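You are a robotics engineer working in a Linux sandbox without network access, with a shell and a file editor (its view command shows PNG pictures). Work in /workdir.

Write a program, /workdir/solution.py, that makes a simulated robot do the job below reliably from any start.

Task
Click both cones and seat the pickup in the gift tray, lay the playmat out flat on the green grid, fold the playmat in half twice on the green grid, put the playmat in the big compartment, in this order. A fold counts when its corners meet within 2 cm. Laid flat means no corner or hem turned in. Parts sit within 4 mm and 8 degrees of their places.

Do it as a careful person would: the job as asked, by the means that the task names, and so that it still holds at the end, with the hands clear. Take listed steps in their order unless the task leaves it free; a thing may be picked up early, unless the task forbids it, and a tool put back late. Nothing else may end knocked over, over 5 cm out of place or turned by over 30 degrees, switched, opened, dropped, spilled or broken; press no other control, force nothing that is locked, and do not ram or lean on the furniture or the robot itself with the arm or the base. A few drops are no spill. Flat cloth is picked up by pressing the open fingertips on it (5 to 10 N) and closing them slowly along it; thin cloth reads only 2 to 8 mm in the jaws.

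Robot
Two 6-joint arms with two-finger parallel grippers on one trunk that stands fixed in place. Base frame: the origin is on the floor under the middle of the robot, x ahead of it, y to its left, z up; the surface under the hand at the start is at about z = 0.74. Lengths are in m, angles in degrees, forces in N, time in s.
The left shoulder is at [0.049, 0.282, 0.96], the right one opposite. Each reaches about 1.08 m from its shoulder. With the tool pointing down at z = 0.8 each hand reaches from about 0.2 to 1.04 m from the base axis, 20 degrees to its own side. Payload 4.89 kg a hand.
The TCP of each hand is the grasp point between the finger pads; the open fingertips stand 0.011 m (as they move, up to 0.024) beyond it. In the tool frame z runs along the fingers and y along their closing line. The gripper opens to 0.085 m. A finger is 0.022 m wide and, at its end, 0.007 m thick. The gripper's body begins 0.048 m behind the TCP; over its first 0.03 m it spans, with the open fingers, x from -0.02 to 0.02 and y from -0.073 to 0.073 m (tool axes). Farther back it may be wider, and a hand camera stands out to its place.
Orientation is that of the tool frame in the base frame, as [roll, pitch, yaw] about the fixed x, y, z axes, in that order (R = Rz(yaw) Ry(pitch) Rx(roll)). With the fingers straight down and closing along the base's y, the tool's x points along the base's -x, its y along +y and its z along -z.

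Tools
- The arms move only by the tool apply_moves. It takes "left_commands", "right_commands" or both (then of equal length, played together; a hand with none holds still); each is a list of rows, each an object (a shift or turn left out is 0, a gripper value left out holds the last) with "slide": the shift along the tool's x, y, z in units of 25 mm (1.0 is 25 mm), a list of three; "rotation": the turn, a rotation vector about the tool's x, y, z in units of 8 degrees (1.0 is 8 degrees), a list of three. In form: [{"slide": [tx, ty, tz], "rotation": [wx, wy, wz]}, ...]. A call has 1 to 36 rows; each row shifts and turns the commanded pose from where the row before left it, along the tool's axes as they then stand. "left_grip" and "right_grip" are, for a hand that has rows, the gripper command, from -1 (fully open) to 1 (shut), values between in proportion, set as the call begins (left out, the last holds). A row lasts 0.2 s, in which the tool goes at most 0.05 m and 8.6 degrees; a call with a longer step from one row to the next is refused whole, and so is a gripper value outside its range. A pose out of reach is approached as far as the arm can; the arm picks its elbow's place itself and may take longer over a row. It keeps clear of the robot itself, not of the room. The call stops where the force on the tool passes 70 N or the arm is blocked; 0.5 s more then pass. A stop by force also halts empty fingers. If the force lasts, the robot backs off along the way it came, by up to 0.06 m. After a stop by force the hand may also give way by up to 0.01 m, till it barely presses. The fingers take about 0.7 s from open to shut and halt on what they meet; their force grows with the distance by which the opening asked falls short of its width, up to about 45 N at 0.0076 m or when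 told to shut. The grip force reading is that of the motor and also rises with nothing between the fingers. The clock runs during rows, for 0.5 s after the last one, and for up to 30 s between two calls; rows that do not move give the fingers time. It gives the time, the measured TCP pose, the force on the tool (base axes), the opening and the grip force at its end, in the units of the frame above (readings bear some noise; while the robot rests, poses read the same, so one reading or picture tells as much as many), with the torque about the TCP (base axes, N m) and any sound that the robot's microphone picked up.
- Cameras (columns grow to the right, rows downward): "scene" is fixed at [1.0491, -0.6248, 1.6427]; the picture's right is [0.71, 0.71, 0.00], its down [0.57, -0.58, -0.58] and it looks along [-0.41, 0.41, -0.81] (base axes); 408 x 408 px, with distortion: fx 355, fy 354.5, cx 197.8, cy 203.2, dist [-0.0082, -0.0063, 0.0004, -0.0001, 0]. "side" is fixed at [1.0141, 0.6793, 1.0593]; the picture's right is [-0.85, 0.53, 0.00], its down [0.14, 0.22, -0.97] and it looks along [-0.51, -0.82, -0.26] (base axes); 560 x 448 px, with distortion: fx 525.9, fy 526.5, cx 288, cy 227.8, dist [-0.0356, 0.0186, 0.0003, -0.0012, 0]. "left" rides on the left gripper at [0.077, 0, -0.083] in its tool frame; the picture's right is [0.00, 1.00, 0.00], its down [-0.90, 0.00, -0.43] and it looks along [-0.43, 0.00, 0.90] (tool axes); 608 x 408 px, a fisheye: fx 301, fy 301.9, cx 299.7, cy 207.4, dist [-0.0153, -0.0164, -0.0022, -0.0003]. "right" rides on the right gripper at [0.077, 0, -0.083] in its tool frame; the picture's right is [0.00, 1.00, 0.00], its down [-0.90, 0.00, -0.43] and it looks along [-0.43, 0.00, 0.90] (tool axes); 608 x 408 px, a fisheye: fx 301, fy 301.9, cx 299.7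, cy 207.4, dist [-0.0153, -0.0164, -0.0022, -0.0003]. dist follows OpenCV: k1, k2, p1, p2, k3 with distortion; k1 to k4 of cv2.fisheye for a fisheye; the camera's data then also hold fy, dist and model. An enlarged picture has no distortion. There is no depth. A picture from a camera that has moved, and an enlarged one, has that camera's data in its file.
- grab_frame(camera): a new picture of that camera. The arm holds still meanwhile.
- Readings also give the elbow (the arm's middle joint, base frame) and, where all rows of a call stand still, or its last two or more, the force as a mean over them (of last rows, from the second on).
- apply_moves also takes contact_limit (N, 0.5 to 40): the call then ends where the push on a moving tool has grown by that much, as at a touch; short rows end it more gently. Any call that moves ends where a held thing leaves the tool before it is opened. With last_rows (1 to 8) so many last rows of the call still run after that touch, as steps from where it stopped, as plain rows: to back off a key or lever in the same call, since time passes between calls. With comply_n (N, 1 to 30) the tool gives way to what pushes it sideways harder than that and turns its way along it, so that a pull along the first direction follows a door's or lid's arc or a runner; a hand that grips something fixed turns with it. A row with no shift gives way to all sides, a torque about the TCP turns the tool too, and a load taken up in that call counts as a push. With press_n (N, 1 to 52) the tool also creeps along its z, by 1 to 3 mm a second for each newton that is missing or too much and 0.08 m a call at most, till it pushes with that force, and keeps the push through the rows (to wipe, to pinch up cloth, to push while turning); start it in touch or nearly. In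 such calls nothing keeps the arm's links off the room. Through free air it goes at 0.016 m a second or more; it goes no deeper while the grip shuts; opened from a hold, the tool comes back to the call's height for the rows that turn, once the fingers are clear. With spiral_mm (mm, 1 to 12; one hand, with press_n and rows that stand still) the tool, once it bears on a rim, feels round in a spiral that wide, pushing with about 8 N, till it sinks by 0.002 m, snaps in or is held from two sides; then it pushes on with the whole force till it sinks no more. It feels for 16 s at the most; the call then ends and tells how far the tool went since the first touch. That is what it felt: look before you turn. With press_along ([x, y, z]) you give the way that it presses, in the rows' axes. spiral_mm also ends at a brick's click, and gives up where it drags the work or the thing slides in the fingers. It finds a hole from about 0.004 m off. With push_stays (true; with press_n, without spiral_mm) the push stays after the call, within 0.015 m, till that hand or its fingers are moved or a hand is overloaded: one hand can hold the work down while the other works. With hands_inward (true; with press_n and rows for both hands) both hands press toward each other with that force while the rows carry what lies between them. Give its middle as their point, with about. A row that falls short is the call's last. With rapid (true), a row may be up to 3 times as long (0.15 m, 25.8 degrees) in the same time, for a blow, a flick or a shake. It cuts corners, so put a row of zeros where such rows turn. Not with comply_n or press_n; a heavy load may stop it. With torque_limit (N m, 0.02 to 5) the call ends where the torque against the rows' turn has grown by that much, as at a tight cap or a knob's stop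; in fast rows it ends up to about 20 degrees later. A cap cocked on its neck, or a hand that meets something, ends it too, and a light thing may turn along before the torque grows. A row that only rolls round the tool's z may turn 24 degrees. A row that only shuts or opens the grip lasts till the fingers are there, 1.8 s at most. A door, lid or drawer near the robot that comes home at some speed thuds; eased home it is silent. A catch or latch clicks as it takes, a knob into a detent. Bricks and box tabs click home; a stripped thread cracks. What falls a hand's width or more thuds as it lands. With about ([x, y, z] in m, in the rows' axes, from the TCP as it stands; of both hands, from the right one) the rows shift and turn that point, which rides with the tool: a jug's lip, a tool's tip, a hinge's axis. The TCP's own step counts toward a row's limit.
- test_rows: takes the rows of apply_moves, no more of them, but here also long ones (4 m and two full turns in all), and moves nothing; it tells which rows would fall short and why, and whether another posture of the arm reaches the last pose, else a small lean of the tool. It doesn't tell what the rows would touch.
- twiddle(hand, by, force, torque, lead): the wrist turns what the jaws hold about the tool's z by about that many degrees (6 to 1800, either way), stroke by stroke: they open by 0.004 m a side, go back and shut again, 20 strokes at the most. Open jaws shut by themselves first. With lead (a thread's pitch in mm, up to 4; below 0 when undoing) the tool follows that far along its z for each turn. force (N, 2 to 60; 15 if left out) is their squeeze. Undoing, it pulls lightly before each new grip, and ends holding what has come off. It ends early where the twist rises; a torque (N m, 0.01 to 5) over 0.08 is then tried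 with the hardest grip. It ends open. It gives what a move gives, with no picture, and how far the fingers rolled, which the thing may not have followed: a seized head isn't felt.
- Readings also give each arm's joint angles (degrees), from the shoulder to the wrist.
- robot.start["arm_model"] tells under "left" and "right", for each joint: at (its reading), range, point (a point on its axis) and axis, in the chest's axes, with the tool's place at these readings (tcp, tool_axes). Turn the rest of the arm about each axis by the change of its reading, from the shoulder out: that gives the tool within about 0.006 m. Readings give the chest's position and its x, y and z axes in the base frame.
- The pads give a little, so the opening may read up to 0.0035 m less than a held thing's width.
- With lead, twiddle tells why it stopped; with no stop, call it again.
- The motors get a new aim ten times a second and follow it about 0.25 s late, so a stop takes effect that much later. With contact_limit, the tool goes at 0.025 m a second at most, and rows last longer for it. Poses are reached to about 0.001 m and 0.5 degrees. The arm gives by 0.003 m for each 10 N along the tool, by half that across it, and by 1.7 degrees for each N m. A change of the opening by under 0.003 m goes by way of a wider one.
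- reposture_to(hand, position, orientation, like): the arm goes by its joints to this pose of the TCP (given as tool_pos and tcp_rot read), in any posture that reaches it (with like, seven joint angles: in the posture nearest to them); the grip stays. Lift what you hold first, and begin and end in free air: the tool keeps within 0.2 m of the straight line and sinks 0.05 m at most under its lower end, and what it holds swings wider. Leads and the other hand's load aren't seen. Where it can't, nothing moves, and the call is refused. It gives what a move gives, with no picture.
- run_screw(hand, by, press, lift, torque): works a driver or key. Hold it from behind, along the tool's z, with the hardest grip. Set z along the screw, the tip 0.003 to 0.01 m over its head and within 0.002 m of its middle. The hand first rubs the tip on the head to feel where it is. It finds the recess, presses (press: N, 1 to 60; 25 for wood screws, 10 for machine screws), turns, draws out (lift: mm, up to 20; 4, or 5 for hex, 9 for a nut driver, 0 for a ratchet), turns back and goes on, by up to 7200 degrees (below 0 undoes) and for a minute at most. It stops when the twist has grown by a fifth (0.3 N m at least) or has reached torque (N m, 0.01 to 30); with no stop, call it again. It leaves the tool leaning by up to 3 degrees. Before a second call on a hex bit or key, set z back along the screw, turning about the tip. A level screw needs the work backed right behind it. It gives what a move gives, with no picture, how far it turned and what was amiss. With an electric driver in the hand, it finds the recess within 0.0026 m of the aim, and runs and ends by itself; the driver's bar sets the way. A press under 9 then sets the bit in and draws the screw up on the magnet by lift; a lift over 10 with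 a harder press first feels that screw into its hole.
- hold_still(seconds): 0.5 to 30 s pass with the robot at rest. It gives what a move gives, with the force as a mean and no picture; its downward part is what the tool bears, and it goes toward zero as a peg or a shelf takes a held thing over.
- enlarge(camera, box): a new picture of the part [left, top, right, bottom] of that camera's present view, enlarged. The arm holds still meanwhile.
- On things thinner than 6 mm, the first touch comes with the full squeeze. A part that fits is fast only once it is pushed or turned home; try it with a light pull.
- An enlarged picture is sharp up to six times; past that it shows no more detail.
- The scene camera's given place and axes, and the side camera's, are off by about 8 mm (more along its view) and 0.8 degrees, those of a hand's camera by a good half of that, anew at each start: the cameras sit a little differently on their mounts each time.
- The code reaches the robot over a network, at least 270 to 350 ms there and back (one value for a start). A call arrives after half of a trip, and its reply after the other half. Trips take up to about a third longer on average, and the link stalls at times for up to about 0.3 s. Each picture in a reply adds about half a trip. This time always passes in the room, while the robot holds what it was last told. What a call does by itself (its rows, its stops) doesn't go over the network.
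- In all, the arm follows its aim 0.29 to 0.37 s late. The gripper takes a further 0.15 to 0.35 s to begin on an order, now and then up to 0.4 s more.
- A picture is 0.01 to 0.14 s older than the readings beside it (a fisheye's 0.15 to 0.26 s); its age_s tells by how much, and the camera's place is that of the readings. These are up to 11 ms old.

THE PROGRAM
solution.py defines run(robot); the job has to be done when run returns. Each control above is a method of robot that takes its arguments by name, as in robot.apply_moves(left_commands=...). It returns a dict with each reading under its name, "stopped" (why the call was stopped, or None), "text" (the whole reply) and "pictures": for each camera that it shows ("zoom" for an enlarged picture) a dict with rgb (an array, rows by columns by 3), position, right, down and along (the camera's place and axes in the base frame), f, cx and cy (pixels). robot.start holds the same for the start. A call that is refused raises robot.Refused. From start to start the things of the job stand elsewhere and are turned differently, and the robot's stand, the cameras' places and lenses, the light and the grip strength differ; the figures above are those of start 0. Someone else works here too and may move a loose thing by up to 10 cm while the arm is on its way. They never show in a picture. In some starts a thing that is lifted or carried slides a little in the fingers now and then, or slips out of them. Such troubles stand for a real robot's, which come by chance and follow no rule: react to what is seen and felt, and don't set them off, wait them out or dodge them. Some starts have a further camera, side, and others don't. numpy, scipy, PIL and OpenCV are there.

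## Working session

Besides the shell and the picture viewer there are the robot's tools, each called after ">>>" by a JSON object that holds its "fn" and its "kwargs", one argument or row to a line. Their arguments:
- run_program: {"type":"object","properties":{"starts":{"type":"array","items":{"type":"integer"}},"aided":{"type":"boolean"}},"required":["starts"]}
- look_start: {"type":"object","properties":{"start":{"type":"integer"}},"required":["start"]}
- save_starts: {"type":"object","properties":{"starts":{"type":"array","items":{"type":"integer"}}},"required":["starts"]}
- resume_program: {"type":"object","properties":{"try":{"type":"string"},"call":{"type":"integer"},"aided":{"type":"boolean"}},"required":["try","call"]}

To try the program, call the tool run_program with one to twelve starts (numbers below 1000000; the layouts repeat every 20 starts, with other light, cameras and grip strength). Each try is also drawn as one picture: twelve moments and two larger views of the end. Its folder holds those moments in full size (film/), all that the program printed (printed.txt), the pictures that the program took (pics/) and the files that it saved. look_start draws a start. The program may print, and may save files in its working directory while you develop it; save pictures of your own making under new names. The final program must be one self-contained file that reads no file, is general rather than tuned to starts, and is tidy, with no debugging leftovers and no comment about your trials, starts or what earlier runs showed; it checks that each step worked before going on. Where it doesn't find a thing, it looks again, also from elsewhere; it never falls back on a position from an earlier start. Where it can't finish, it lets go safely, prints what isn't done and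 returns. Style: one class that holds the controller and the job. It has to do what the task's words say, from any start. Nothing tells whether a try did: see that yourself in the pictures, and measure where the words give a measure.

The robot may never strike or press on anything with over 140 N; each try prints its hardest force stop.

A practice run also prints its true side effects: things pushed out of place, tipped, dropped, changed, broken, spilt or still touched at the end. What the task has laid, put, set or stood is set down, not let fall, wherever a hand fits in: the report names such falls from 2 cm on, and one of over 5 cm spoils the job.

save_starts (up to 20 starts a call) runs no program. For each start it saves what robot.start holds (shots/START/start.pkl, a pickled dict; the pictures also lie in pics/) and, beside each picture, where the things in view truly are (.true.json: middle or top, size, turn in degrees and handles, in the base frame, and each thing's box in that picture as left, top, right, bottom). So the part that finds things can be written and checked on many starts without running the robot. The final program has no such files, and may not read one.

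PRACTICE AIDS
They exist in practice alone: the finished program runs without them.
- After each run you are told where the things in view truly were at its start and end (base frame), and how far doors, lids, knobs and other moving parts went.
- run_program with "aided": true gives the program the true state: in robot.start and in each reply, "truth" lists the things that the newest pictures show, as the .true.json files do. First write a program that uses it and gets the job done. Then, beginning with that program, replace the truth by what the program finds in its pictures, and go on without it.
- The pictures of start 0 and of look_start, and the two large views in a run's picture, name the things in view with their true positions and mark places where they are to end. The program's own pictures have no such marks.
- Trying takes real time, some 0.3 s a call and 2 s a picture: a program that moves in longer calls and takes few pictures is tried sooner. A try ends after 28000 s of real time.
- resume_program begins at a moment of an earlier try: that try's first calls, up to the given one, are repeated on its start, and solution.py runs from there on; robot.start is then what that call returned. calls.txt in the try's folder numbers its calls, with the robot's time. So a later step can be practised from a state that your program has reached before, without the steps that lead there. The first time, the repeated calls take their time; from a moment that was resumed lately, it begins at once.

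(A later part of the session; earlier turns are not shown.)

```bash
cd /workdir; cat src/f_mat.py
```

```text
    # ---------------------------------------------------- handling the playmat
    #
    # Two hands share a hem: the direction way points outward from it, and grips gives for each hand its side
    # (1 is to the left of that direction) and its yaw from that direction.

    def pinch(self, goals, layers=1):
        """Presses the open fingertips on the cloth at these poses (hand -> pose) and shuts them; tells whether all hold it."""
        def over(gap):
            rise = layers * LAYER + gap + tip_length(PINCH) - SHUT_TIP
            return {hand: p + [0, 0, rise + 0.011 * math.sin(math.radians(norm(p[4:]))), 0, 0, 0] for hand, p in goals.items()}

        routes = {hand: self.route(hand, p, TABLE + 0.1) for hand, p in over(0.03).items()}
        if not self.move(routes, grips=dict.fromkeys(goals, PINCH), speed=0.18, settle=2) or not self.follow([over(0.001)], speed=0.06):
            self.log('pinch blocked', self.reading['stopped'])
            return False
        self.rest(goals, 2, press_n=7)
        self.rest(goals, grip=0.007, press_n=7)
        self.rest(goals, grip=0)
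        self.move({hand: [self.raised(hand, 0.01)] for hand in goals}, speed=0.05)
        for hand in goals: self.say('pinched', hand)
        return self.holds(goals)

    def holds(self, hands):
        return all(0.0012 < self.width(hand) < 0.025 for hand in hands)

    def release(self, hands, opening=PINCH):
        self.rest(hands, grip=opening)
        self.move({hand: [self.raised(hand, 0.07)] for hand in hands}, speed=0.15)

    def carry(self, steps, speed, **options):
        """Takes cloth through these poses; tells whether it got there, still held."""
        return self.follow(steps, speed=speed, **options) and self.holds(steps[0])

    def abreast(self, grips, middle, way, half, splay=0):
        """Poses with the fingertips on the table, on a line across a direction; with a splay the fingers point inward."""
        return {hand: leaning(pose(middle + side * half * heading(way + 90), TABLE + SHUT_TIP, way + yaw), way - 90 * side, splay)
                for hand, (side, yaw) in grips.items()}

    def lifted(self, poses, height, ways=None, shift=0, lean=0):
        """Such poses raised, shifted each in its direction with the fingers pointing back by lean, and eased into reach."""
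        ways = ways or dict.fromkeys(poses, 0)
        return {hand: self.eased(hand, leaning(p + np.r_[shift * heading(ways[hand]), height, 0, 0, 0], ways[hand] + 180, lean))
                for hand, p in poses.items()}

    def swinging(self, grips, middles, ways, half, height, splay=0):
        """Poses that take hanging cloth from one place and direction to another."""
        count = 2 + int(abs(ways[1] - ways[0]) / 20)
        return [self.lifted(self.abreast(grips, middle, way, half, splay), height)
                for middle, way in zip(np.linspace(*middles, count), np.linspace(*ways, count))]

    def laying(self, ends, way, length, drag, floor=0):
        """Poses along which cloth that hangs by this length lands foot first and is drawn out flat toward the poses ends."""
        return [self.lifted(ends, floor + share * length, dict.fromkeys(ends, way), -run * (length + drag))
                for share, run in ((1.1, 1), (0.97, 0.92), (0.7, 0.55), (0.4, 0.23))]

    def landing(self, ends, flaps, floor):
        """The last poses of a lay: the pinched folds are tipped toward their flaps, so that these come to lie outward."""
        return [self.lifted(ends, floor + 0.022, flaps, -0.006, 30), self.lifted(ends, floor + 0.012, flaps, 0, V['lean'])]

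    def lay_off(self, ends, flaps, floor):
        """Lets go of the landed folds and presses them flat."""
        self.rest(ends, grip=0.014 + floor)
        self.follow([self.lifted(ends, floor + 0.04, flaps, 0.028, V['lean']), self.lifted(ends, floor + 0.05, flaps)], speed=0.1)
        self.peek('free')
        self.press([self.lifted(ends, floor + 0.028, flaps, 0.002), self.lifted(ends, floor + 0.004, flaps, 0.014)])

    def press(self, steps):
        """Brings the nearly shut fingertips down along these poses, presses the cloth flat and lifts them off."""
        self.follow(steps, speed=0.07, grips=dict.fromkeys(steps[0], 0.006))
        self.rest(steps[0], 2, press_n=5)
        self.move({hand: [self.raised(hand, 0.06)] for hand in steps[0]}, speed=0.12)

    def grip_choices(self, yaw, stops, half):
        """The ways for two hands to share a hem, their jaws at this yaw from its direction, that the wrists can take through stops."""
        for side, left, right in itertools.product((1, -1), *[(0, -180, 180, -360, 360)] * 2):
            grips = {'left': (side, yaw + left), 'right': (-side, yaw + right)}
            if all(self.can_turn(hand, pose(middle + s * half * heading(way + 90), 0, way + turn))
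                   for middle, way in stops for hand, (s, turn) in grips.items()):
                yield grips

    def give_up(self, way):
        """After a hold has failed: lays down what still hangs from a hand, drawn out over the grid."""
        self.log('GIVE UP', self.reading['stopped'], [self.width(hand) for hand in HANDS])
        holding = [hand for hand in HANDS if self.holds([hand])]
        height = max([self.aim[hand][2] - TABLE - SHUT_TIP for hand in holding], default=0)
        if height > 0.03:
            for hand in set(HANDS) - set(holding):
                self.go(hand, *self.route(hand, self.parking(hand)), grip=PINCH)
            middle = np.mean([self.aim[hand][:2] for hand in holding], 0)
            shift = self.grid[:2] + (-0.02, -0.03) + min(height / 2, 0.15) * heading(way) - middle
            ends = {hand: pose(self.aim[hand][:2] + shift, TABLE + SHUT_TIP, self.aim[hand][3]) for hand in holding}
            self.follow(self.laying(ends, way, height / 1.1, 0) + [self.lifted(ends, 0.012)], speed=0.15)
        self.release(HANDS)
        return False

    # ------------------------------------------------ laying the playmat flat

    def spot_heap(self, pics):
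        """Middle and turn of the heaped mat, and whether all of it was in view; None if it doesn't show."""
        step = 0.003
        points = lattice(np.array([0.75, 0, 0]), (0.9, 1.6), step)
        spots = at_height(points, TABLE + 0.022)
        sightings = []
        for pic in pics:
            green = colour(pic, 'lime') & (pic['hsv'][..., 1] > 0.25) & ~pic['hidden']
            for patch in patches(cleaned(sample(pic, green, spots) > 0.5, 1), 16, 400)[:1]:
                middle, _, yaw = cv2.minAreaRect(points[patch].astype(np.float32))
                whole = not (sample(pic, ~pic['hidden'], spots) < 1)[grown(patch, 2)].any()
                sightings.append((patch.sum(), np.array([*middle, wrap(yaw, 90)]), whole))
        return max(sightings, key=lambda sighting: sighting[0])[1:] if sightings else None

    def find_heap(self, hand):
        """Looks for the heaped mat and then at it from straight above; gives its middle and turn."""
        seen = self.search(self.spot_heap)
        for height in (0.24, 0.3, 0.34):
            require(seen, 'the playmat was not found')
            self.travel({hand: self.within_reach(hand, pose(seen[0][:2] - [0.02, 0], TABLE + height))}, settle=1, grips={hand: OPEN})
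            self.log('heap', seen)
            seen = self.spot_heap([self.look(hand)]) or self.search(self.spot_heap)
            if seen and seen[1]:
                break
        require(seen, 'the playmat was not found')
        self.log('heap', seen)
        return seen[0]

    def fetch_mat(self):
        """Takes the heaped mat by a fold on the side that faces the grid, and draws it onto the grid."""
        hand = 'left'
        heap = self.find_heap(hand) - [0, 0, 3]
        at = heap[:2] + turned((0, -0.066), heap[2])
        self.travel({hand: self.eased(hand, pose(at, TABLE + 0.09, heap[2] + 90))}, TABLE + 0.09, grips={hand: 0.05}, settle=1)
        self.go(hand, self.eased(hand, pose(at, TABLE + 0.045, heap[2] + 90)), speed=0.1)
        self.rest([hand], grip=0.001)
        self.say('heap', hand)
        if self.holds([hand]):
            self.tow(hand, heap[2] - 90)
        else:
            self.release([hand])

    def tow(self, hand, way):
        """Draws the mat that one hand holds over the grid toward the robot, so that its far end trails out open."""
        x, y = self.grid[:2]
        y -= 0.04
        at, yaw = self.aim[hand][:2], self.aim[hand][3]
        turn = wrap(180 - way)
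        stops = [(at, 0.08, 0), (at + 0.08 * heading(way), 0.17, 0), ((x + 0.14, y + 0.07), 0.18, 0.3), ((x + 0.04, y + 0.01), 0.18, 0.65),
                 ((x - 0.07, y), 0.15, 0.95), ((x - 0.16, y), 0.07, 1), ((x - 0.175, y), 0.02, 1)]
        self.go(hand, *[self.eased(hand, pose(xy, TABLE + SHUT_TIP + height, yaw + share * turn)) for xy, height, share in stops], speed=0.15)
        self.say('towed', hand)
        self.release([hand], 0.06)

    def spread_ends(self, grips, way, half, length):
        """Where the hands end when they lay the mat out in this direction."""
        bed = self.grid[:2] + (-0.025, -0.03)
        return self.abreast(grips, bed + (length / 2 - V['lead']) * heading(way), way, half)

    def plan_spread(self, chart):
        """The best way to take the mat by two corners of one hem and lay it out; None if there is none."""
        choices = []
        for flaw, pair in self.mat_hems(chart):
            way = bearing(pair[1]['tip'] - pair[-1]['tip']) - 90
            outs = {side: way + np.clip(wrap(corner['ways'][side > 0] + 90 * side - way), -35, 35) for side, corner in pair.items()}
            points = {side: pair[side]['tip'] - V['depth'] * heading(out) - side * V['inset'] * heading(out + 90) for side, out in outs.items()}
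            choices += [(flaw + abs(turn) / 400 + 0.4 * (abs(wrap(way + turn, 180)) > 45), points, outs, way, way + turn)
                        for turn in wrap(np.array([0, 90, -90, 180]) - way) if abs(turn) < 125]
        for flaw, points, outs, way, final in sorted(choices, key=lambda choice: choice[0])[:16]:
            middle, half = (points[1] + points[-1]) / 2, min(norm(points[1] - points[-1]) / 2, 0.11)
            start = self.grid[:2] + (-0.025, -0.03) - (MAT[0] / 2 + 0.03) * heading(final)
            plans = []
            for grips in self.grip_choices(V['yaw'], [(middle, way), (start, final), (start + MAT[0] * heading(final), final)], 0.12):
                splay = 12 if half < 0.1 else 0
                goals = {hand: pose(points[side], TABLE + SHUT_TIP, outs[side] + yaw) for hand, (side, yaw) in grips.items()}
                if V['yaw']:
                    goals = {hand: leaning(p, outs[grips[hand][0]] - 90 * grips[hand][0], splay) for hand, p in goals.items()}
                if min(self.margin([{hand: p}]) for hand, p in goals.items()) < 0:
                    continue
                leant = leaning(goals['left'], bearing(goals['right'][:2] - goals['left'][:2]), 30) + [0, 0, 0.014, 0, 0, 0]
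                together = self.clearance(goals) > 0.005
                lift = [self.lifted(self.abreast(grips, middle - back * heading(way), way, half, splay), height) for back, height in ((0.01, 0.08), (0.06, 0.24))]
                lift += self.swinging(grips, (middle - 0.1 * heading(way), start), (way, final), half, HANG, splay)[1:]
                ends = self.spread_ends(grips, final, 0.12, MAT[0])
                flaps = {hand: final + side * (90 - V['yaw']) for hand, (side, _) in grips.items()}
                lay = self.laying(ends, final, MAT[0], 0.03) + self.landing(ends, flaps, 0)
                margin = self.margin(lift + lay + ([] if together else [{'left': leant, 'right': goals['right']}]))
                if margin > 0:
                    plans.append(((not together, -round(min(margin, 0.011), 3), sum(abs(p[3]) for p in goals.values())),
                                  {'goals': goals, 'leant': None if together else leant, 'grips': grips, 'flaps': flaps, 'lift': lift, 'start': start, 'way': final}))
            if plans:
                self.log('spread plan', round(flaw, 2), round(way), round(final), min(plans, key=lambda plan: plan[0])[0], {side: p.round(3) for side, p in points.items()})
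                return min(plans, key=lambda plan: plan[0])[1]
        return None

    def spread(self, plan):
        """Takes the mat by two corners, lets it hang, draws the hem taut and lays the mat out."""
        goals, grips, way = plan['goals'], plan['grips'], plan['way']
        if plan['leant'] is None:
            held = self.pinch(goals)
        else:
            self.make_way('left', goals['left'])
            held = self.pinch({'left': goals['left']}) and self.go('left', plan['leant'], speed=0.08) and self.pinch({'right': goals['right']})
        if not held or not self.carry(plan['lift'], 0.18, settle=2):
            return self.give_up(way)
        self.follow([self.lifted(self.abreast(grips, plan['start'], way, 0.165), HANG)], contact_limit=2.5)
        half = norm(np.subtract(*[self.fingertips(hand) for hand in HANDS])) / 2 - 0.002
        for hand in HANDS: self.say('stretched %.3f' % half, hand)
        self.peek('hang')
        length = MAT[0] if half < MAT.mean() / 2 - V['slack'] else MAT[1]
        ends = self.spread_ends(grips, way, half, length)
        if not self.holds(HANDS) or not self.carry(self.laying(ends, way, length - 0.03, 0.05) + self.landing(ends, plan['flaps'], 0), 0.15):
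            return self.give_up(way)
        self.lay_off(ends, plan['flaps'], 0)
        return True

    def fingertips(self, hand):
        now = self.measured(hand)
        return now[:3] + attitude(now).apply([0, 0, SHUT_TIP])

    def smooth(self, tip, out):
        """Brushes a corner that stands up outward and presses it down."""
        options = []
        for hand, yaw in itertools.product(HANDS, wrap(out + 90, 180) + np.array([0, -180, 180])):
            ends = {hand: pose(tip, TABLE + SHUT_TIP, yaw)}
            steps = [self.lifted(ends, height, {hand: out}, shift) for shift, height in ((-0.042, 0.04), (-0.042, 0.01), (-0.015, 0.0055), (0.004, 0.003))]
            options.append((self.margin(steps) < 0, norm(steps[-1][hand][4:]), norm(tip - self.base[hand][:2]) + abs(yaw) / 1000, len(options), hand, steps))
        *_, hand, steps = min(options)
        self.travel(steps[0], TABLE + 0.1, grips={hand: 0.006})
        self.press(steps[1:])

    def lay_flat(self):
        """Works on the mat till it lies open on the grid with no corner or hem turned in; gives its chart."""
        smoothed = 0
        for _ in range(V['rounds']):
            chart = self.scan()
            self.note('scan', chart, self.mat_corners(chart) if chart else ())
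            self.mark('scan')
            if chart is None or (outside(self.grid, GRID, chart['points'][chart['cloth']]) < 0).mean() < 0.4:
                self.fetch_mat()
                continue
            blunt = self.blunt_corners(chart)
            if blunt == []:
                return chart
            if blunt and smoothed < 2:
                smoothed += 1
                for corner in blunt:
                    self.smooth(*corner)
                continue
            smoothed = 0
            plan = self.plan_spread(chart)
            require(plan, 'the playmat lies out of reach')
            self.spread(plan)
        require(False, 'the playmat could not be laid flat')

    # ------------------------------------------------------ folding the playmat

    def plan_fold(self, chart, ways, length, finals, inset):
        """The best way to take the cloth by the hem in one of these directions and double it; None if there is none.

        finals lists, best first, the direction in which that hem may end and the place of the doubled cloth.
        """
        hang = length - PINCH + 0.004
        for final, centre in finals:
            plans = []
            for way, splay in itertools.product(ways, (0, 8, 16)):
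                tips = self.tips(chart, way)
                way += wrap(bearing(tips[1] - tips[-1]) - 90 - way)
                final = way + wrap(final - way)
                if abs(final - way) > 115:
                    continue
                middle, half = (tips[1] + tips[-1]) / 2 - PINCH_DEPTH * heading(way), norm(tips[1] - tips[-1]) / 2 - inset
                hem = centre + length / 4 * heading(final)
                for grips in self.grip_choices(90, [(middle, way), (hem, final)], half):
                    goals, ends, ahead = self.abreast(grips, middle, way, half, splay), self.abreast(grips, hem, final, half, splay), dict.fromkeys(HANDS, final)
                    lift = [self.lifted(goals, height, dict.fromkeys(HANDS, way), -back) for back, height in ((0.01, 0.04), (0.3 * hang, 0.65 * hang))]
                    lift += self.swinging(grips, (middle - 0.5 * hang * heading(way), hem + 0.05 * heading(final)), (way, final), half, hang + 0.025, splay)
                    down = [self.lifted(ends, hang - 0.005, ahead, 0.02), self.lifted(ends, hang - length / 2, ahead, -length / 2 - 0.01)]
                    margin = self.margin([goals])
                    if margin > 0:
                        margin = min(margin, self.margin(lift + down + self.landing(self.abreast(grips, hem - HEM_LEAD * heading(final), final, half, splay), ahead, 0)))
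                    if margin > 0:
                        plans.append(((-round(min(margin, 0.01), 3), splay, abs(final - way)),
                                      {'goals': goals, 'grips': grips, 'lift': lift, 'down': down, 'from': way, 'way': final, 'half': half, 'splay': splay}))
            if plans:
                self.log('fold plan', final, min(plans, key=lambda plan: plan[0])[0])
                return min(plans, key=lambda plan: plan[0])[1]
        return None

    def fold(self, plan, layers, inset, anchor=0):
        """Hangs the cloth by one hem, lays its lower half down on its face, and brings the held hem over onto the other.

        With an anchor, the corners on that side are the ones to match. Gives the lower corners and the hem's direction, or None.
        """
        grips, way = plan['grips'], plan['way']
        if not (self.pinch(plan['goals'], layers) and self.carry(plan['lift'], 0.18, settle=2) and self.peek('hang') and self.carry(plan['down'], 0.13, settle=2)):
            return self.give_up(way) or None
        chart = self.chart([self.look(hand) for hand in HANDS], TABLE + layers * LAYER)
        if chart is None:
            return self.give_up(way) or None
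        tips = self.tips(chart, way)
        self.note('apex', chart, marks=tips.values())
        way += wrap(bearing(tips[1] - tips[-1]) - 90 - way)
        half = plan['half'] + 0.001
        spare = norm(tips[1] - tips[-1]) / 2 - inset - half
        self.log('lower', {side: tip.round(4) for side, tip in tips.items()}, round(way, 1), round(spare, 4), [read(chart, 'border', tip).round(3) for tip in tips.values()])
        end = (tips[1] + tips[-1]) / 2 - HEM_LEAD * heading(way) + anchor * spare * heading(way + 90)
        ends, ahead = self.abreast(grips, end, way, half, plan['splay']), dict.fromkeys(HANDS, way)
        start = np.mean([self.fingertips(hand) for hand in HANDS], 0)
        run, rise = norm(end - start[:2]), start[2] - TABLE
        arc = [self.lifted(ends, height * rise, ahead, -back * run, lean) for back, height, lean in ((0.7, 0.97, 0), (0.35, 0.72, 10), (0.13, 0.42, 20))]
        if not self.carry(arc + self.landing(ends, ahead, layers * LAYER), 0.1):
            return self.give_up(way) or None
        self.lay_off(ends, ahead, layers * LAYER)
        return tips, way

    def fold_twice(self, chart):
        """Folds the flat mat across its length and then across its width; gives the chart, the open edge's direction and the corners' side."""
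        x, y = self.grid[:2]
        along = self.box_of(chart)[0][2]
        finals = [(way, np.array([x - 0.06, y + shift])) for way in (180, 0, 90, -90) for shift in (-0.02, 0.02, -0.06)]
        plan = self.plan_fold(chart, (along, along + 180), MAT[0], finals, V['inset1'])
        require(plan, 'the playmat lies out of reach for folding')
        folded = self.fold(plan, 1, V['inset1'])
        if not folded:
            return None
        chart, first = self.scan(2), folded[1]
        self.note('fold1', chart)
        self.mark('fold1')
        finals = [(way, np.array([x - 0.07, y + shift])) for way in (180, 0) for shift in (-0.03, 0.02, -0.08)]
        plan = self.plan_fold(chart, (first + 90, first - 90), MAT[1], finals, V['inset2'])
        require(plan, 'the playmat lies out of reach for folding')
        side = 1 if wrap(first - plan['from']) > 0 else -1
        folded = self.fold(plan, 2, V['inset2'], side)
        if not folded:
            return None
        chart = self.scan(3)
        self.note('fold2', chart)
        self.mark('fold2', way=folded[1], side=side)
        return chart, folded[1], side

    def stow(self, chart, way, side):
        """Takes the folded mat by its open edge, which faces this direction, and lays it in the big compartment."""
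        hand, length = 'right', MAT[1] / 2
        tips = self.tips(chart, way)
        offset = side * max(norm(tips[1] - tips[-1]) / 2 - V['inset3'], 0)
        at = (tips[1] + tips[-1]) / 2 + offset * heading(way + 90) - V['depth3'] * heading(way)
        plans = []
        for final, yaw in itertools.product(way + wrap(self.tray[2] - way, 90) + np.array([0, -90, 90]), (90, -90, 270, -270, 450, -450)):
            grips, ahead = {hand: (0, yaw)}, {hand: final}
            end = self.in_tray((0, COMPARTMENT_Y)) + (length / 2 - HEM_LEAD - 0.012) * heading(final) + offset * heading(final + 90)
            goals, ends = self.abreast(grips, at, way, 0), self.abreast(grips, end, final, 0)
            steps = [self.lifted(goals, height, {hand: way}, -back) for back, height in ((0.005, 0.04), (0.04, 0.11))]
            steps += self.swinging(grips, (at - 0.06 * heading(way), end - 0.06 * heading(final)), (way, final), 0, 0.24)
            steps += [self.lifted(ends, length + 0.02, ahead, -0.06)]
            steps += self.laying(ends, final, length - 0.02, -0.005, TRAY_FLOOR + 0.005) + self.landing(ends, ahead, TRAY_FLOOR + 3 * LAYER)
            if self.margin([goals] + steps) > 0:
                plans.append((abs(wrap(final - 180)) + abs(goals[hand][3] - self.easiest_yaw(hand, goals[hand])) / 4, len(plans), goals, ends, ahead, steps))
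        require(plans, 'the folded playmat lies out of reach')
        *_, goals, ends, ahead, steps = min(plans)
        self.make_way(hand, goals[hand])
        if not (self.pinch(goals, 3) and self.carry(steps[:-6], 0.14) and self.peek('carried') and self.carry(steps[-6:], 0.1)):
            return False
        self.lay_off(ends, ahead, TRAY_FLOOR + 3 * LAYER)
        return True

    # ------------------------------------------------------------ the gift tray

    def slide_tray(self, by):
        """Clamps a wall of the big compartment and slides the gift tray over the table."""
        hand = 'right'
        for attempt in range(3):
            walls = [((0, (TRAY[1] - TRAY_WALL) / 2), 0), *[((side * (TRAY[0] - TRAY_WALL) / 2, COMPARTMENT_Y), 90) for side in (1, -1)]]
            local, turn = min(walls, key=lambda wall: abs(wrap(self.tray[2] + wall[1], 180)) + 100 * self.in_tray(wall[0])[1])
            goal = pose(self.in_tray(local), TABLE + 0.018 + SHUT_TIP, wrap(self.tray[2] + turn, 180))
            self.hover(hand, goal, goal[3], TABLE + 0.085, 0.03)
            self.go(hand, goal, contact_limit=4, settle=1)
            if not self.reading['stopped']:
                self.rest([hand], grip=0)
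                self.say('wall', hand)
                if self.holds([hand]):
                    before = self.measured(hand)
                    self.go(hand, before + np.r_[by, 0, 0, 0, 0], speed=0.1, settle=2)
                    self.say('slid', hand)
                    self.tray[:2] += self.measured(hand)[:2] - before[:2]
                    self.let_go(hand, 0.025)
                    return
            self.let_go(hand, 0.03)
            self.renew_tray(hand)
        require(False, 'the gift tray could not be slid')

    def clear_grid(self):
        """Slides the gift tray off the grid if it stands in the playmat's way."""
        overlap = rectangle(self.tray, TRAY)[:, 1].max() - (self.grid[1] - GRID[1] / 2)
        if overlap > 0.015:
            self.slide_tray((0, -overlap - 0.015))
```

```bash
cd /workdir; cat src/b_motion.py; cat dev/e28.py
```

```text
class GiftSetPacker:
    """The controller of both arms and their cameras, and the job that they do."""

    def __init__(self, robot):
        self.robot = robot
        self.reading = robot.start
        self.mount = {hand: np.zeros(6) for hand in HANDS}
        self.gain = {hand: np.ones(3) for hand in HANDS}
        self.camera = {}
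        chest = np.array(robot.start['chest position'])
        self.base = {hand: chest + robot.start['arm_model'][hand]['point'][0] for hand in HANDS}
        self.aim = {hand: self.measured(hand) for hand in HANDS}
        self.slipped = False
        self.grid = None
        self.tray = None
        self.loose = {}
        self.seated = []
        self.room = None

    # ------------------------------------------------------------------ arms

    def measured(self, hand):
        turn = Rotation.from_euler('xyz', self.reading[hand + '_tcp_rot'], degrees=True)
        now = pose_of(self.reading[hand + '_tool_pos'], turn)
        now[3] = self.easiest_yaw(hand, now) + wrap(now[3] - self.easiest_yaw(hand, now))
        return now

    def width(self, hand):
        return self.reading[hand + '_gripper_width']

    def wrist(self, hand, p):
        """Where the wrist's middle joint is at this pose, and the level direction of the arm's plane."""
        fingers = attitude(p).apply([0, 0, 1])
        flange = p[:3] - 0.242 * fingers
        span = flange - self.base[hand]
        ahead = np.append(heading(bearing(span) + SIDE[hand] * math.degrees(math.asin(min(0.134 / norm(span[:2]), 1)))), 0)
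        link = np.cross(fingers, [-ahead[1], ahead[0], 0])
        return flange - 0.1 * link / norm(link), ahead

    def slack(self, hand, p):
        """How much farther the arm could stretch at this pose (below 0: out of reach)."""
        joint, ahead = self.wrist(hand, p)
        span = joint - self.base[hand]
        return 0.812 - math.hypot(span @ ahead, span[2])

    def easiest_yaw(self, hand, p):
        return bearing(p[:2] - self.base[hand][:2]) + 10 * SIDE[hand]

    def can_turn(self, hand, p):
        return abs(p[3] - self.easiest_yaw(hand, p)) < 160

    def eased(self, hand, p):
        """The pose with the fingers leaning, about their tips, away from the arm's base as far as the reach needs."""
        for lean in range(0, 41, 2):
            eased = leaning(p, bearing(p[:2] - self.base[hand][:2]), lean)
            if self.slack(hand, eased) > 0.012:
                break
        return eased

    def within_reach(self, hand, p):
        """The pose drawn toward the arm's base as far as the reach needs."""
        p = p.copy()
        while self.slack(hand, p) < 0.01:
            p[:2] += 0.02 * (self.base[hand][:2] - p[:2])
        return p

    def clearance(self, poses):
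        """The gap between the two hands and wrists at these poses (hand -> pose)."""
        balls = []
        for hand, p in poses.items():
            middles, radii = gripper_balls(p)
            joint, ahead = self.wrist(hand, p)
            outward = SIDE[hand] * np.array([-ahead[1], ahead[0], 0])
            links = [(joint + middles[-2]) / 2, joint - 0.02 * outward, joint + 0.04 * outward, joint + 0.1 * outward]
            balls.append((np.vstack([middles, links]), np.append(radii, [0.043] * 4)))
        (a, r), (b, s) = balls
        return (norm(a[:, None] - b) - r[:, None] - s).min()

    def margin(self, steps):
        """The least room, in reach and between the hands, over a list of poses (hand -> pose); below 0 they can't be taken."""
        room = [self.slack(hand, p) if self.can_turn(hand, p) else -1 for step in steps for hand, p in step.items()]
        return min(room + [self.clearance(step) for step in steps if len(step) == 2])

    def send(self, paths, grips=None, **options):
        """Plays one call: paths holds for each hand the poses at which its rows end."""
        for hand, path in paths.items():
            rows = []
            for a, b in zip([self.aim[hand], *path], path):
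                back = attitude(a).inv()
                rows.append({'slide': (back.apply(b[:3] - a[:3]) / 0.025).tolist(),
                             'rotation': ((back * attitude(b)).as_rotvec(degrees=True) / 8).round(9).tolist()})
            options[hand + '_commands'] = rows
            if grips and hand in grips:
                options[hand + '_grip'] = float(np.clip(1 - 2 * grips[hand] / OPEN, -1, 1))
        self.reading = self.robot.apply_moves(**options)
        arrived = not self.reading['stopped']
        self.slipped = not arrived and 'left the tool' in self.reading['stopped']
        if self.slipped:
            self.log('SLIP', self.reading['stopped'])
            self.reading = dict(self.robot.hold_still(seconds=0.8), stopped=self.reading['stopped'])
        for hand, path in paths.items():
            now = self.measured(hand)
            lost = self.reading['stopped'] or 'press_n' in options or norm(now[:3] - path[-1][:3]) > 0.025
            self.aim[hand] = now if lost else path[-1]
            arrived = arrived and not lost
        return arrived

    def move(self, routes, speed=0.22, grips=None, settle=0, **options):
        """Takes the hands together through their waypoints (routes: hand -> poses); tells whether they got there."""
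        paths = {hand: [] for hand in routes}
        here = {hand: self.aim[hand] for hand in routes}
        for leg in zip(*routes.values()):
            goal = dict(zip(routes, leg))
            change = [goal[hand] - here[hand] for hand in routes]
            count = max(math.ceil(max(norm(d[:3]) / (0.2 * speed), (abs(d[3]) + norm(d[4:])) / 8.4, 1e-6)) for d in change)
            for hand in routes:
                paths[hand] += list(np.linspace(here[hand], goal[hand], count + 1)[1:])
            here = goal
        paths = {hand: path + path[-1:] * settle for hand, path in paths.items()}
        for first in range(0, len(next(iter(paths.values()))), 36):
            if not self.send({hand: path[first:first + 36] for hand, path in paths.items()}, grips, **options):
                return False
            grips = None
        if settle >= 2:
            self.aim.update({hand: self.measured(hand) for hand in routes})
        return True

    def follow(self, steps, **options):
        """Takes the hands through a list of poses (hand -> pose)."""
        return self.move({hand: [step[hand] for step in steps] for hand in steps[0]}, **options)

    def go(self, hand, *route, grip=None, **options):
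        return self.move({hand: route}, grips=None if grip is None else {hand: grip}, **options)

    def home_in(self, hand, goal):
        """A short, exact move: goes on till the measured place is within half a millimetre of the goal."""
        for _ in range(3):
            self.go(hand, goal, speed=0.06, settle=2)
            if norm(self.measured(hand)[:2] - goal[:2]) < 0.0005:
                break

    def heard(self, sound):
        return any(line.startswith('heard') and sound in line for line in self.reading['text'].splitlines())

    def raised(self, hand, by):
        return self.aim[hand] + [0, 0, by, 0, 0, 0]

    def rest(self, hands, rows=1, grip=None, **options):
        grips = None if grip is None else dict.fromkeys(hands, grip)
        return self.send({hand: [self.aim[hand]] * rows for hand in hands}, grips, **options)

    def route(self, hand, goal, height=TRAVEL):
        """Waypoints to a goal: up to a safe height, across and down."""
        up, over = self.aim[hand].copy(), goal.copy()
        up[2], over[2] = max(up[2], height), max(over[2], height)
        return [up, over, goal]

    def travel(self, goals, height=TRAVEL, **options):
        """Takes hands over all things to their goals (hand -> pose); a lone hand first has the other make way."""
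        if len(goals) == 1:
            self.make_way(*next(iter(goals.items())))
        for _ in range(3):
            if self.move({hand: self.route(hand, goal, height) for hand, goal in goals.items()}, **options) or self.slipped:
                return
        require(False, 'an arm could not get where it had to go')

    def parking(self, hand):
        return pose((0.42, 0.50 * SIDE[hand]), TABLE + 0.28)

    def make_way(self, hand, goal):
        other = 'left' if hand == 'right' else 'right'
        farthest = min(SIDE[hand] * goal[1], SIDE[hand] * self.aim[hand][1])
        if SIDE[hand] * self.aim[other][1] > farthest - 0.36:
            aside = self.parking(other)
            aside[1] = SIDE[other] * max(0.50, 0.38 - farthest)
            self.go(other, *self.route(other, aside))

    def feel_down(self, hand, depth, force=3.0, speed=0.02):
        """Lowers the hand by depth at the most; tells whether it touched something on the way."""
        self.go(hand, self.raised(hand, -depth), speed=speed, contact_limit=force)
        return bool(self.reading['stopped'])

    # --------------------------------------------------------------- cameras

    def mounted(self, pic, mount):
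        """The picture with its camera's place corrected by a shift and turn in the camera's own axes."""
        return dict(pic, position=pic['given_position'] + pic['given_axes'] @ mount[:3],
                    axes=pic['given_axes'] @ Rotation.from_rotvec(mount[3:]).as_matrix())

    def develop(self, hand, raw):
        rgb = np.clip(raw['rgb'] * (self.gain[hand] / 255), 0, 1).astype(np.float32)
        fisheye = raw.get('model') == 'fisheye'
        pic = {'hand': hand, 'rgb': rgb,
               'hsv': cv2.cvtColor(cv2.GaussianBlur(rgb, (0, 0), 0.7), cv2.COLOR_RGB2HSV),
               'given_position': np.array(raw['position'], float),
               'given_axes': Rotation.from_matrix(np.stack([raw['right'], raw['down'], raw['along']], 1)).as_matrix(),
               'focus': np.array([raw['f'], raw.get('fy', raw['f'])]), 'centre': np.array([raw['cx'], raw['cy']]),
               'dist': np.array(raw['dist']) if fisheye else None}
        pic = self.mounted(pic, self.mount[hand])
        pic['hidden'] = self.hidden(hand, pic)
        return pic

    def hidden(self, hand, pic):
        """The pixels in which the gripper, or the edge of the view, may hide something."""
        mask = np.ones(pic['rgb'].shape[:2], bool)
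        mask[2:-2, 2:-2] = False
        if pic['dist'] is not None:
            v, u = np.indices(mask.shape)
            mask[np.hypot(u - pic['centre'][0], v - pic['centre'][1]) > 0.96 * pic['focus'][0]] = True
        now = self.measured(hand)
        for piece in gripper_blocks(self.width(hand)):
            points = np.vstack([piece + (other - piece) * share for other in piece for share in (0, 0.25, 0.5)])
            mask |= silhouette(pic, now[:3] + attitude(now).apply(points))
        return grown(mask, 4)

    def look(self, hand):
        return self.develop(hand, self.robot.grab_frame(camera=hand)['pictures'][hand])

    def zoom(self, hand, point, radius):
        """An enlarged picture of what lies within radius of a point."""
        now, view = self.measured(hand), self.mounted(self.camera[hand], self.mount[hand])
        view.update(position=now[:3] + attitude(now).apply(view['position']), axes=attitude(now).as_matrix() @ view['axes'])
        half = float(np.clip(view['focus'][0] * radius / norm(point - view['position']), 40, 170))
        u, v = np.clip(project(view, point), half, view['size'] - half)
        reply = self.robot.enlarge(camera=hand, box=[int(u - half), int(v - half), int(u + half), int(v + half)])
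        return self.develop(hand, reply['pictures']['zoom'])

    def set_up_cameras(self):
        """Notes how each camera rides on its hand, and sets its colour gains so that the table top comes out grey."""
        table = at_height(lattice(np.array([0.75, 0, 0]), (0.5, 1.6), 0.005), TABLE)
        for hand in HANDS:
            pic = self.develop(hand, self.robot.start['pictures'][hand])
            rgb = sample(pic, pic['rgb'], table)[sample(pic, pic['hidden'], table) == 0]
            white = np.median(rgb[rgb.min(1) >= np.percentile(rgb.min(1), 75)], 0)
            self.gain[hand] = white.min() / white
            back = attitude(self.aim[hand]).inv()
            self.camera[hand] = {'given_position': back.apply(pic['given_position'] - self.aim[hand][:3]),
                                 'given_axes': back.as_matrix() @ pic['given_axes'], 'size': np.array(pic['rgb'].shape[1::-1]),
                                 **{key: pic[key] for key in ('focus', 'centre', 'dist')}}
        return [self.develop(hand, self.robot.start['pictures'][hand]) for hand in HANDS]
def hook(j, tip, inward, kind, opening, lean, comb, tag):
    depth = opening / 2 - 0.001
    way = inward
    if kind == 'edge':
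        way = inward + 45
        at = tip + depth * heading(way) + 0.022 * heading(way - 90)
    else:
        at = tip + depth * heading(way)
    D = 0.17
    options = []
    for hand in HANDS:
        for yaw in (way + 90 + k * 180 for k in range(-3, 4)):
            def P(s, h, L):
                return leaning(pose(at + s * heading(way), TABLE + SHUT_TIP + h, yaw), way + 180, L)
            end = D - 2 * opening + 0.02
            hend = 0.007 + 0.012 * math.sin(math.radians(lean))
            steps = [P(0, 0, 0), P(0.01, 0.025, 0), P(end * 0.5, 0.06, lean / 2), P(end * 0.9, 0.03, lean), P(end, hend, lean)]
            m = j.margin([{hand: p} for p in steps])
            options.append((min(m, 0.03), -abs(yaw - j.easiest_yaw(hand, steps[0])) + 300 * SIDE[hand] * tip[1], len(options), hand, steps))
    m, _, _, hand, steps = max(options)
    if m < 0:
        print(tag, 'out of reach'); return
    c0 = np.array(_truth['playmat']['own_corners']); k = int(norm(c0[:, :2] - tip).argmin())
    j.make_way(hand, steps[0])
    if not j.pinch({hand: steps[0]}, opening, 7):
        print('RESULT', tag, 'no hold'); j.release([hand]); return
    j.go(hand, *steps[1:], speed=0.1, settle=2)
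    ft = fingertips(j, hand)
    def rel(name):
        c = closeup(j, f'{tag}_{name}', ft + [0, 0, 0.015])[k]
        return (np.r_[turned(c[:2] - ft[:2], -way), c[2] - TABLE] * 1000).round().astype(int).tolist()
    held = rel('held')
    j.rest([hand], grip=0.016 if lean else 0.03)
    opened = rel('open')
    if comb:
        low = pose(ft[:2], TABLE + tip_length(0.016 if lean else 0.03) + comb, steps[-1][3])
        j.go(hand, low + np.r_[0.01 * heading(way), 0, 0, 0, 0], low + np.r_[0.06 * heading(way), 0, 0, 0, 0], speed=0.05)
        j.go(hand, j.raised(hand, 0.07), speed=0.15)
    else:
        j.go(hand, j.backed(j.aim[hand], 0.07), speed=0.1)
    print('RESULT', tag, 'ABCD'[k], kind, opening, 'lean', lean, 'comb', comb, 'held', held, 'open', opened, 'end', rel('end'), 'seen tip err', ((tip - c0[k, :2]) * 1000).round())

TESTS = [('diag', 0.04, 0, 0), ('diag', 0.04, 0, 0.005), ('diag', 0.04, 45, 0), ('diag', 0.04, 45, 0.005),
         ('edge', 0.04, 0, 0.005), ('edge', 0.04, 45, 0), ('diag', 0.032, 45, 0), ('diag', 0.032, 0, 0.005)]

@logged
def run(robot):
    global CAMS, PEEK
    PEEK = False
    CAM0.update(robot.start['pictures'])
    n = ORDER.index(START)
    V.update(press=5, lean=30, opening=0.04, hold=0.027)
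    j = GiftSetPacker(robot)
    j.pack_parts()
    save_state(j, 'rigid')
    j.home = j.tray.copy()
    j.clear_grid()
    j.fetch_mat()
    save_state(j, 'towed')
    for k in range(3):
        ch = j.scan()
        j.note('scan', ch, j.mat_corners(ch))
        save_state(j, f'scan{k}')
        flat = j.flatness(ch)
        if flat: break
        plan = j.plan_spread(ch)
        if plan is None or k == 2: return
        j.spread(plan)
    frame, tips, borders, least = flat
    for k, tip in enumerate(tips):
        if borders[k] > 0.043:
            hook(j, tip, frame[2] + 45 + 90 * k, *TESTS[(4 * n + k + n // 2) % 8], f'h{k}')
    j.note('end', j.scan())
ORDER = [20, 22, 23, 24, 26, 27, 28, 29, 33, 36, 38, 39]
```

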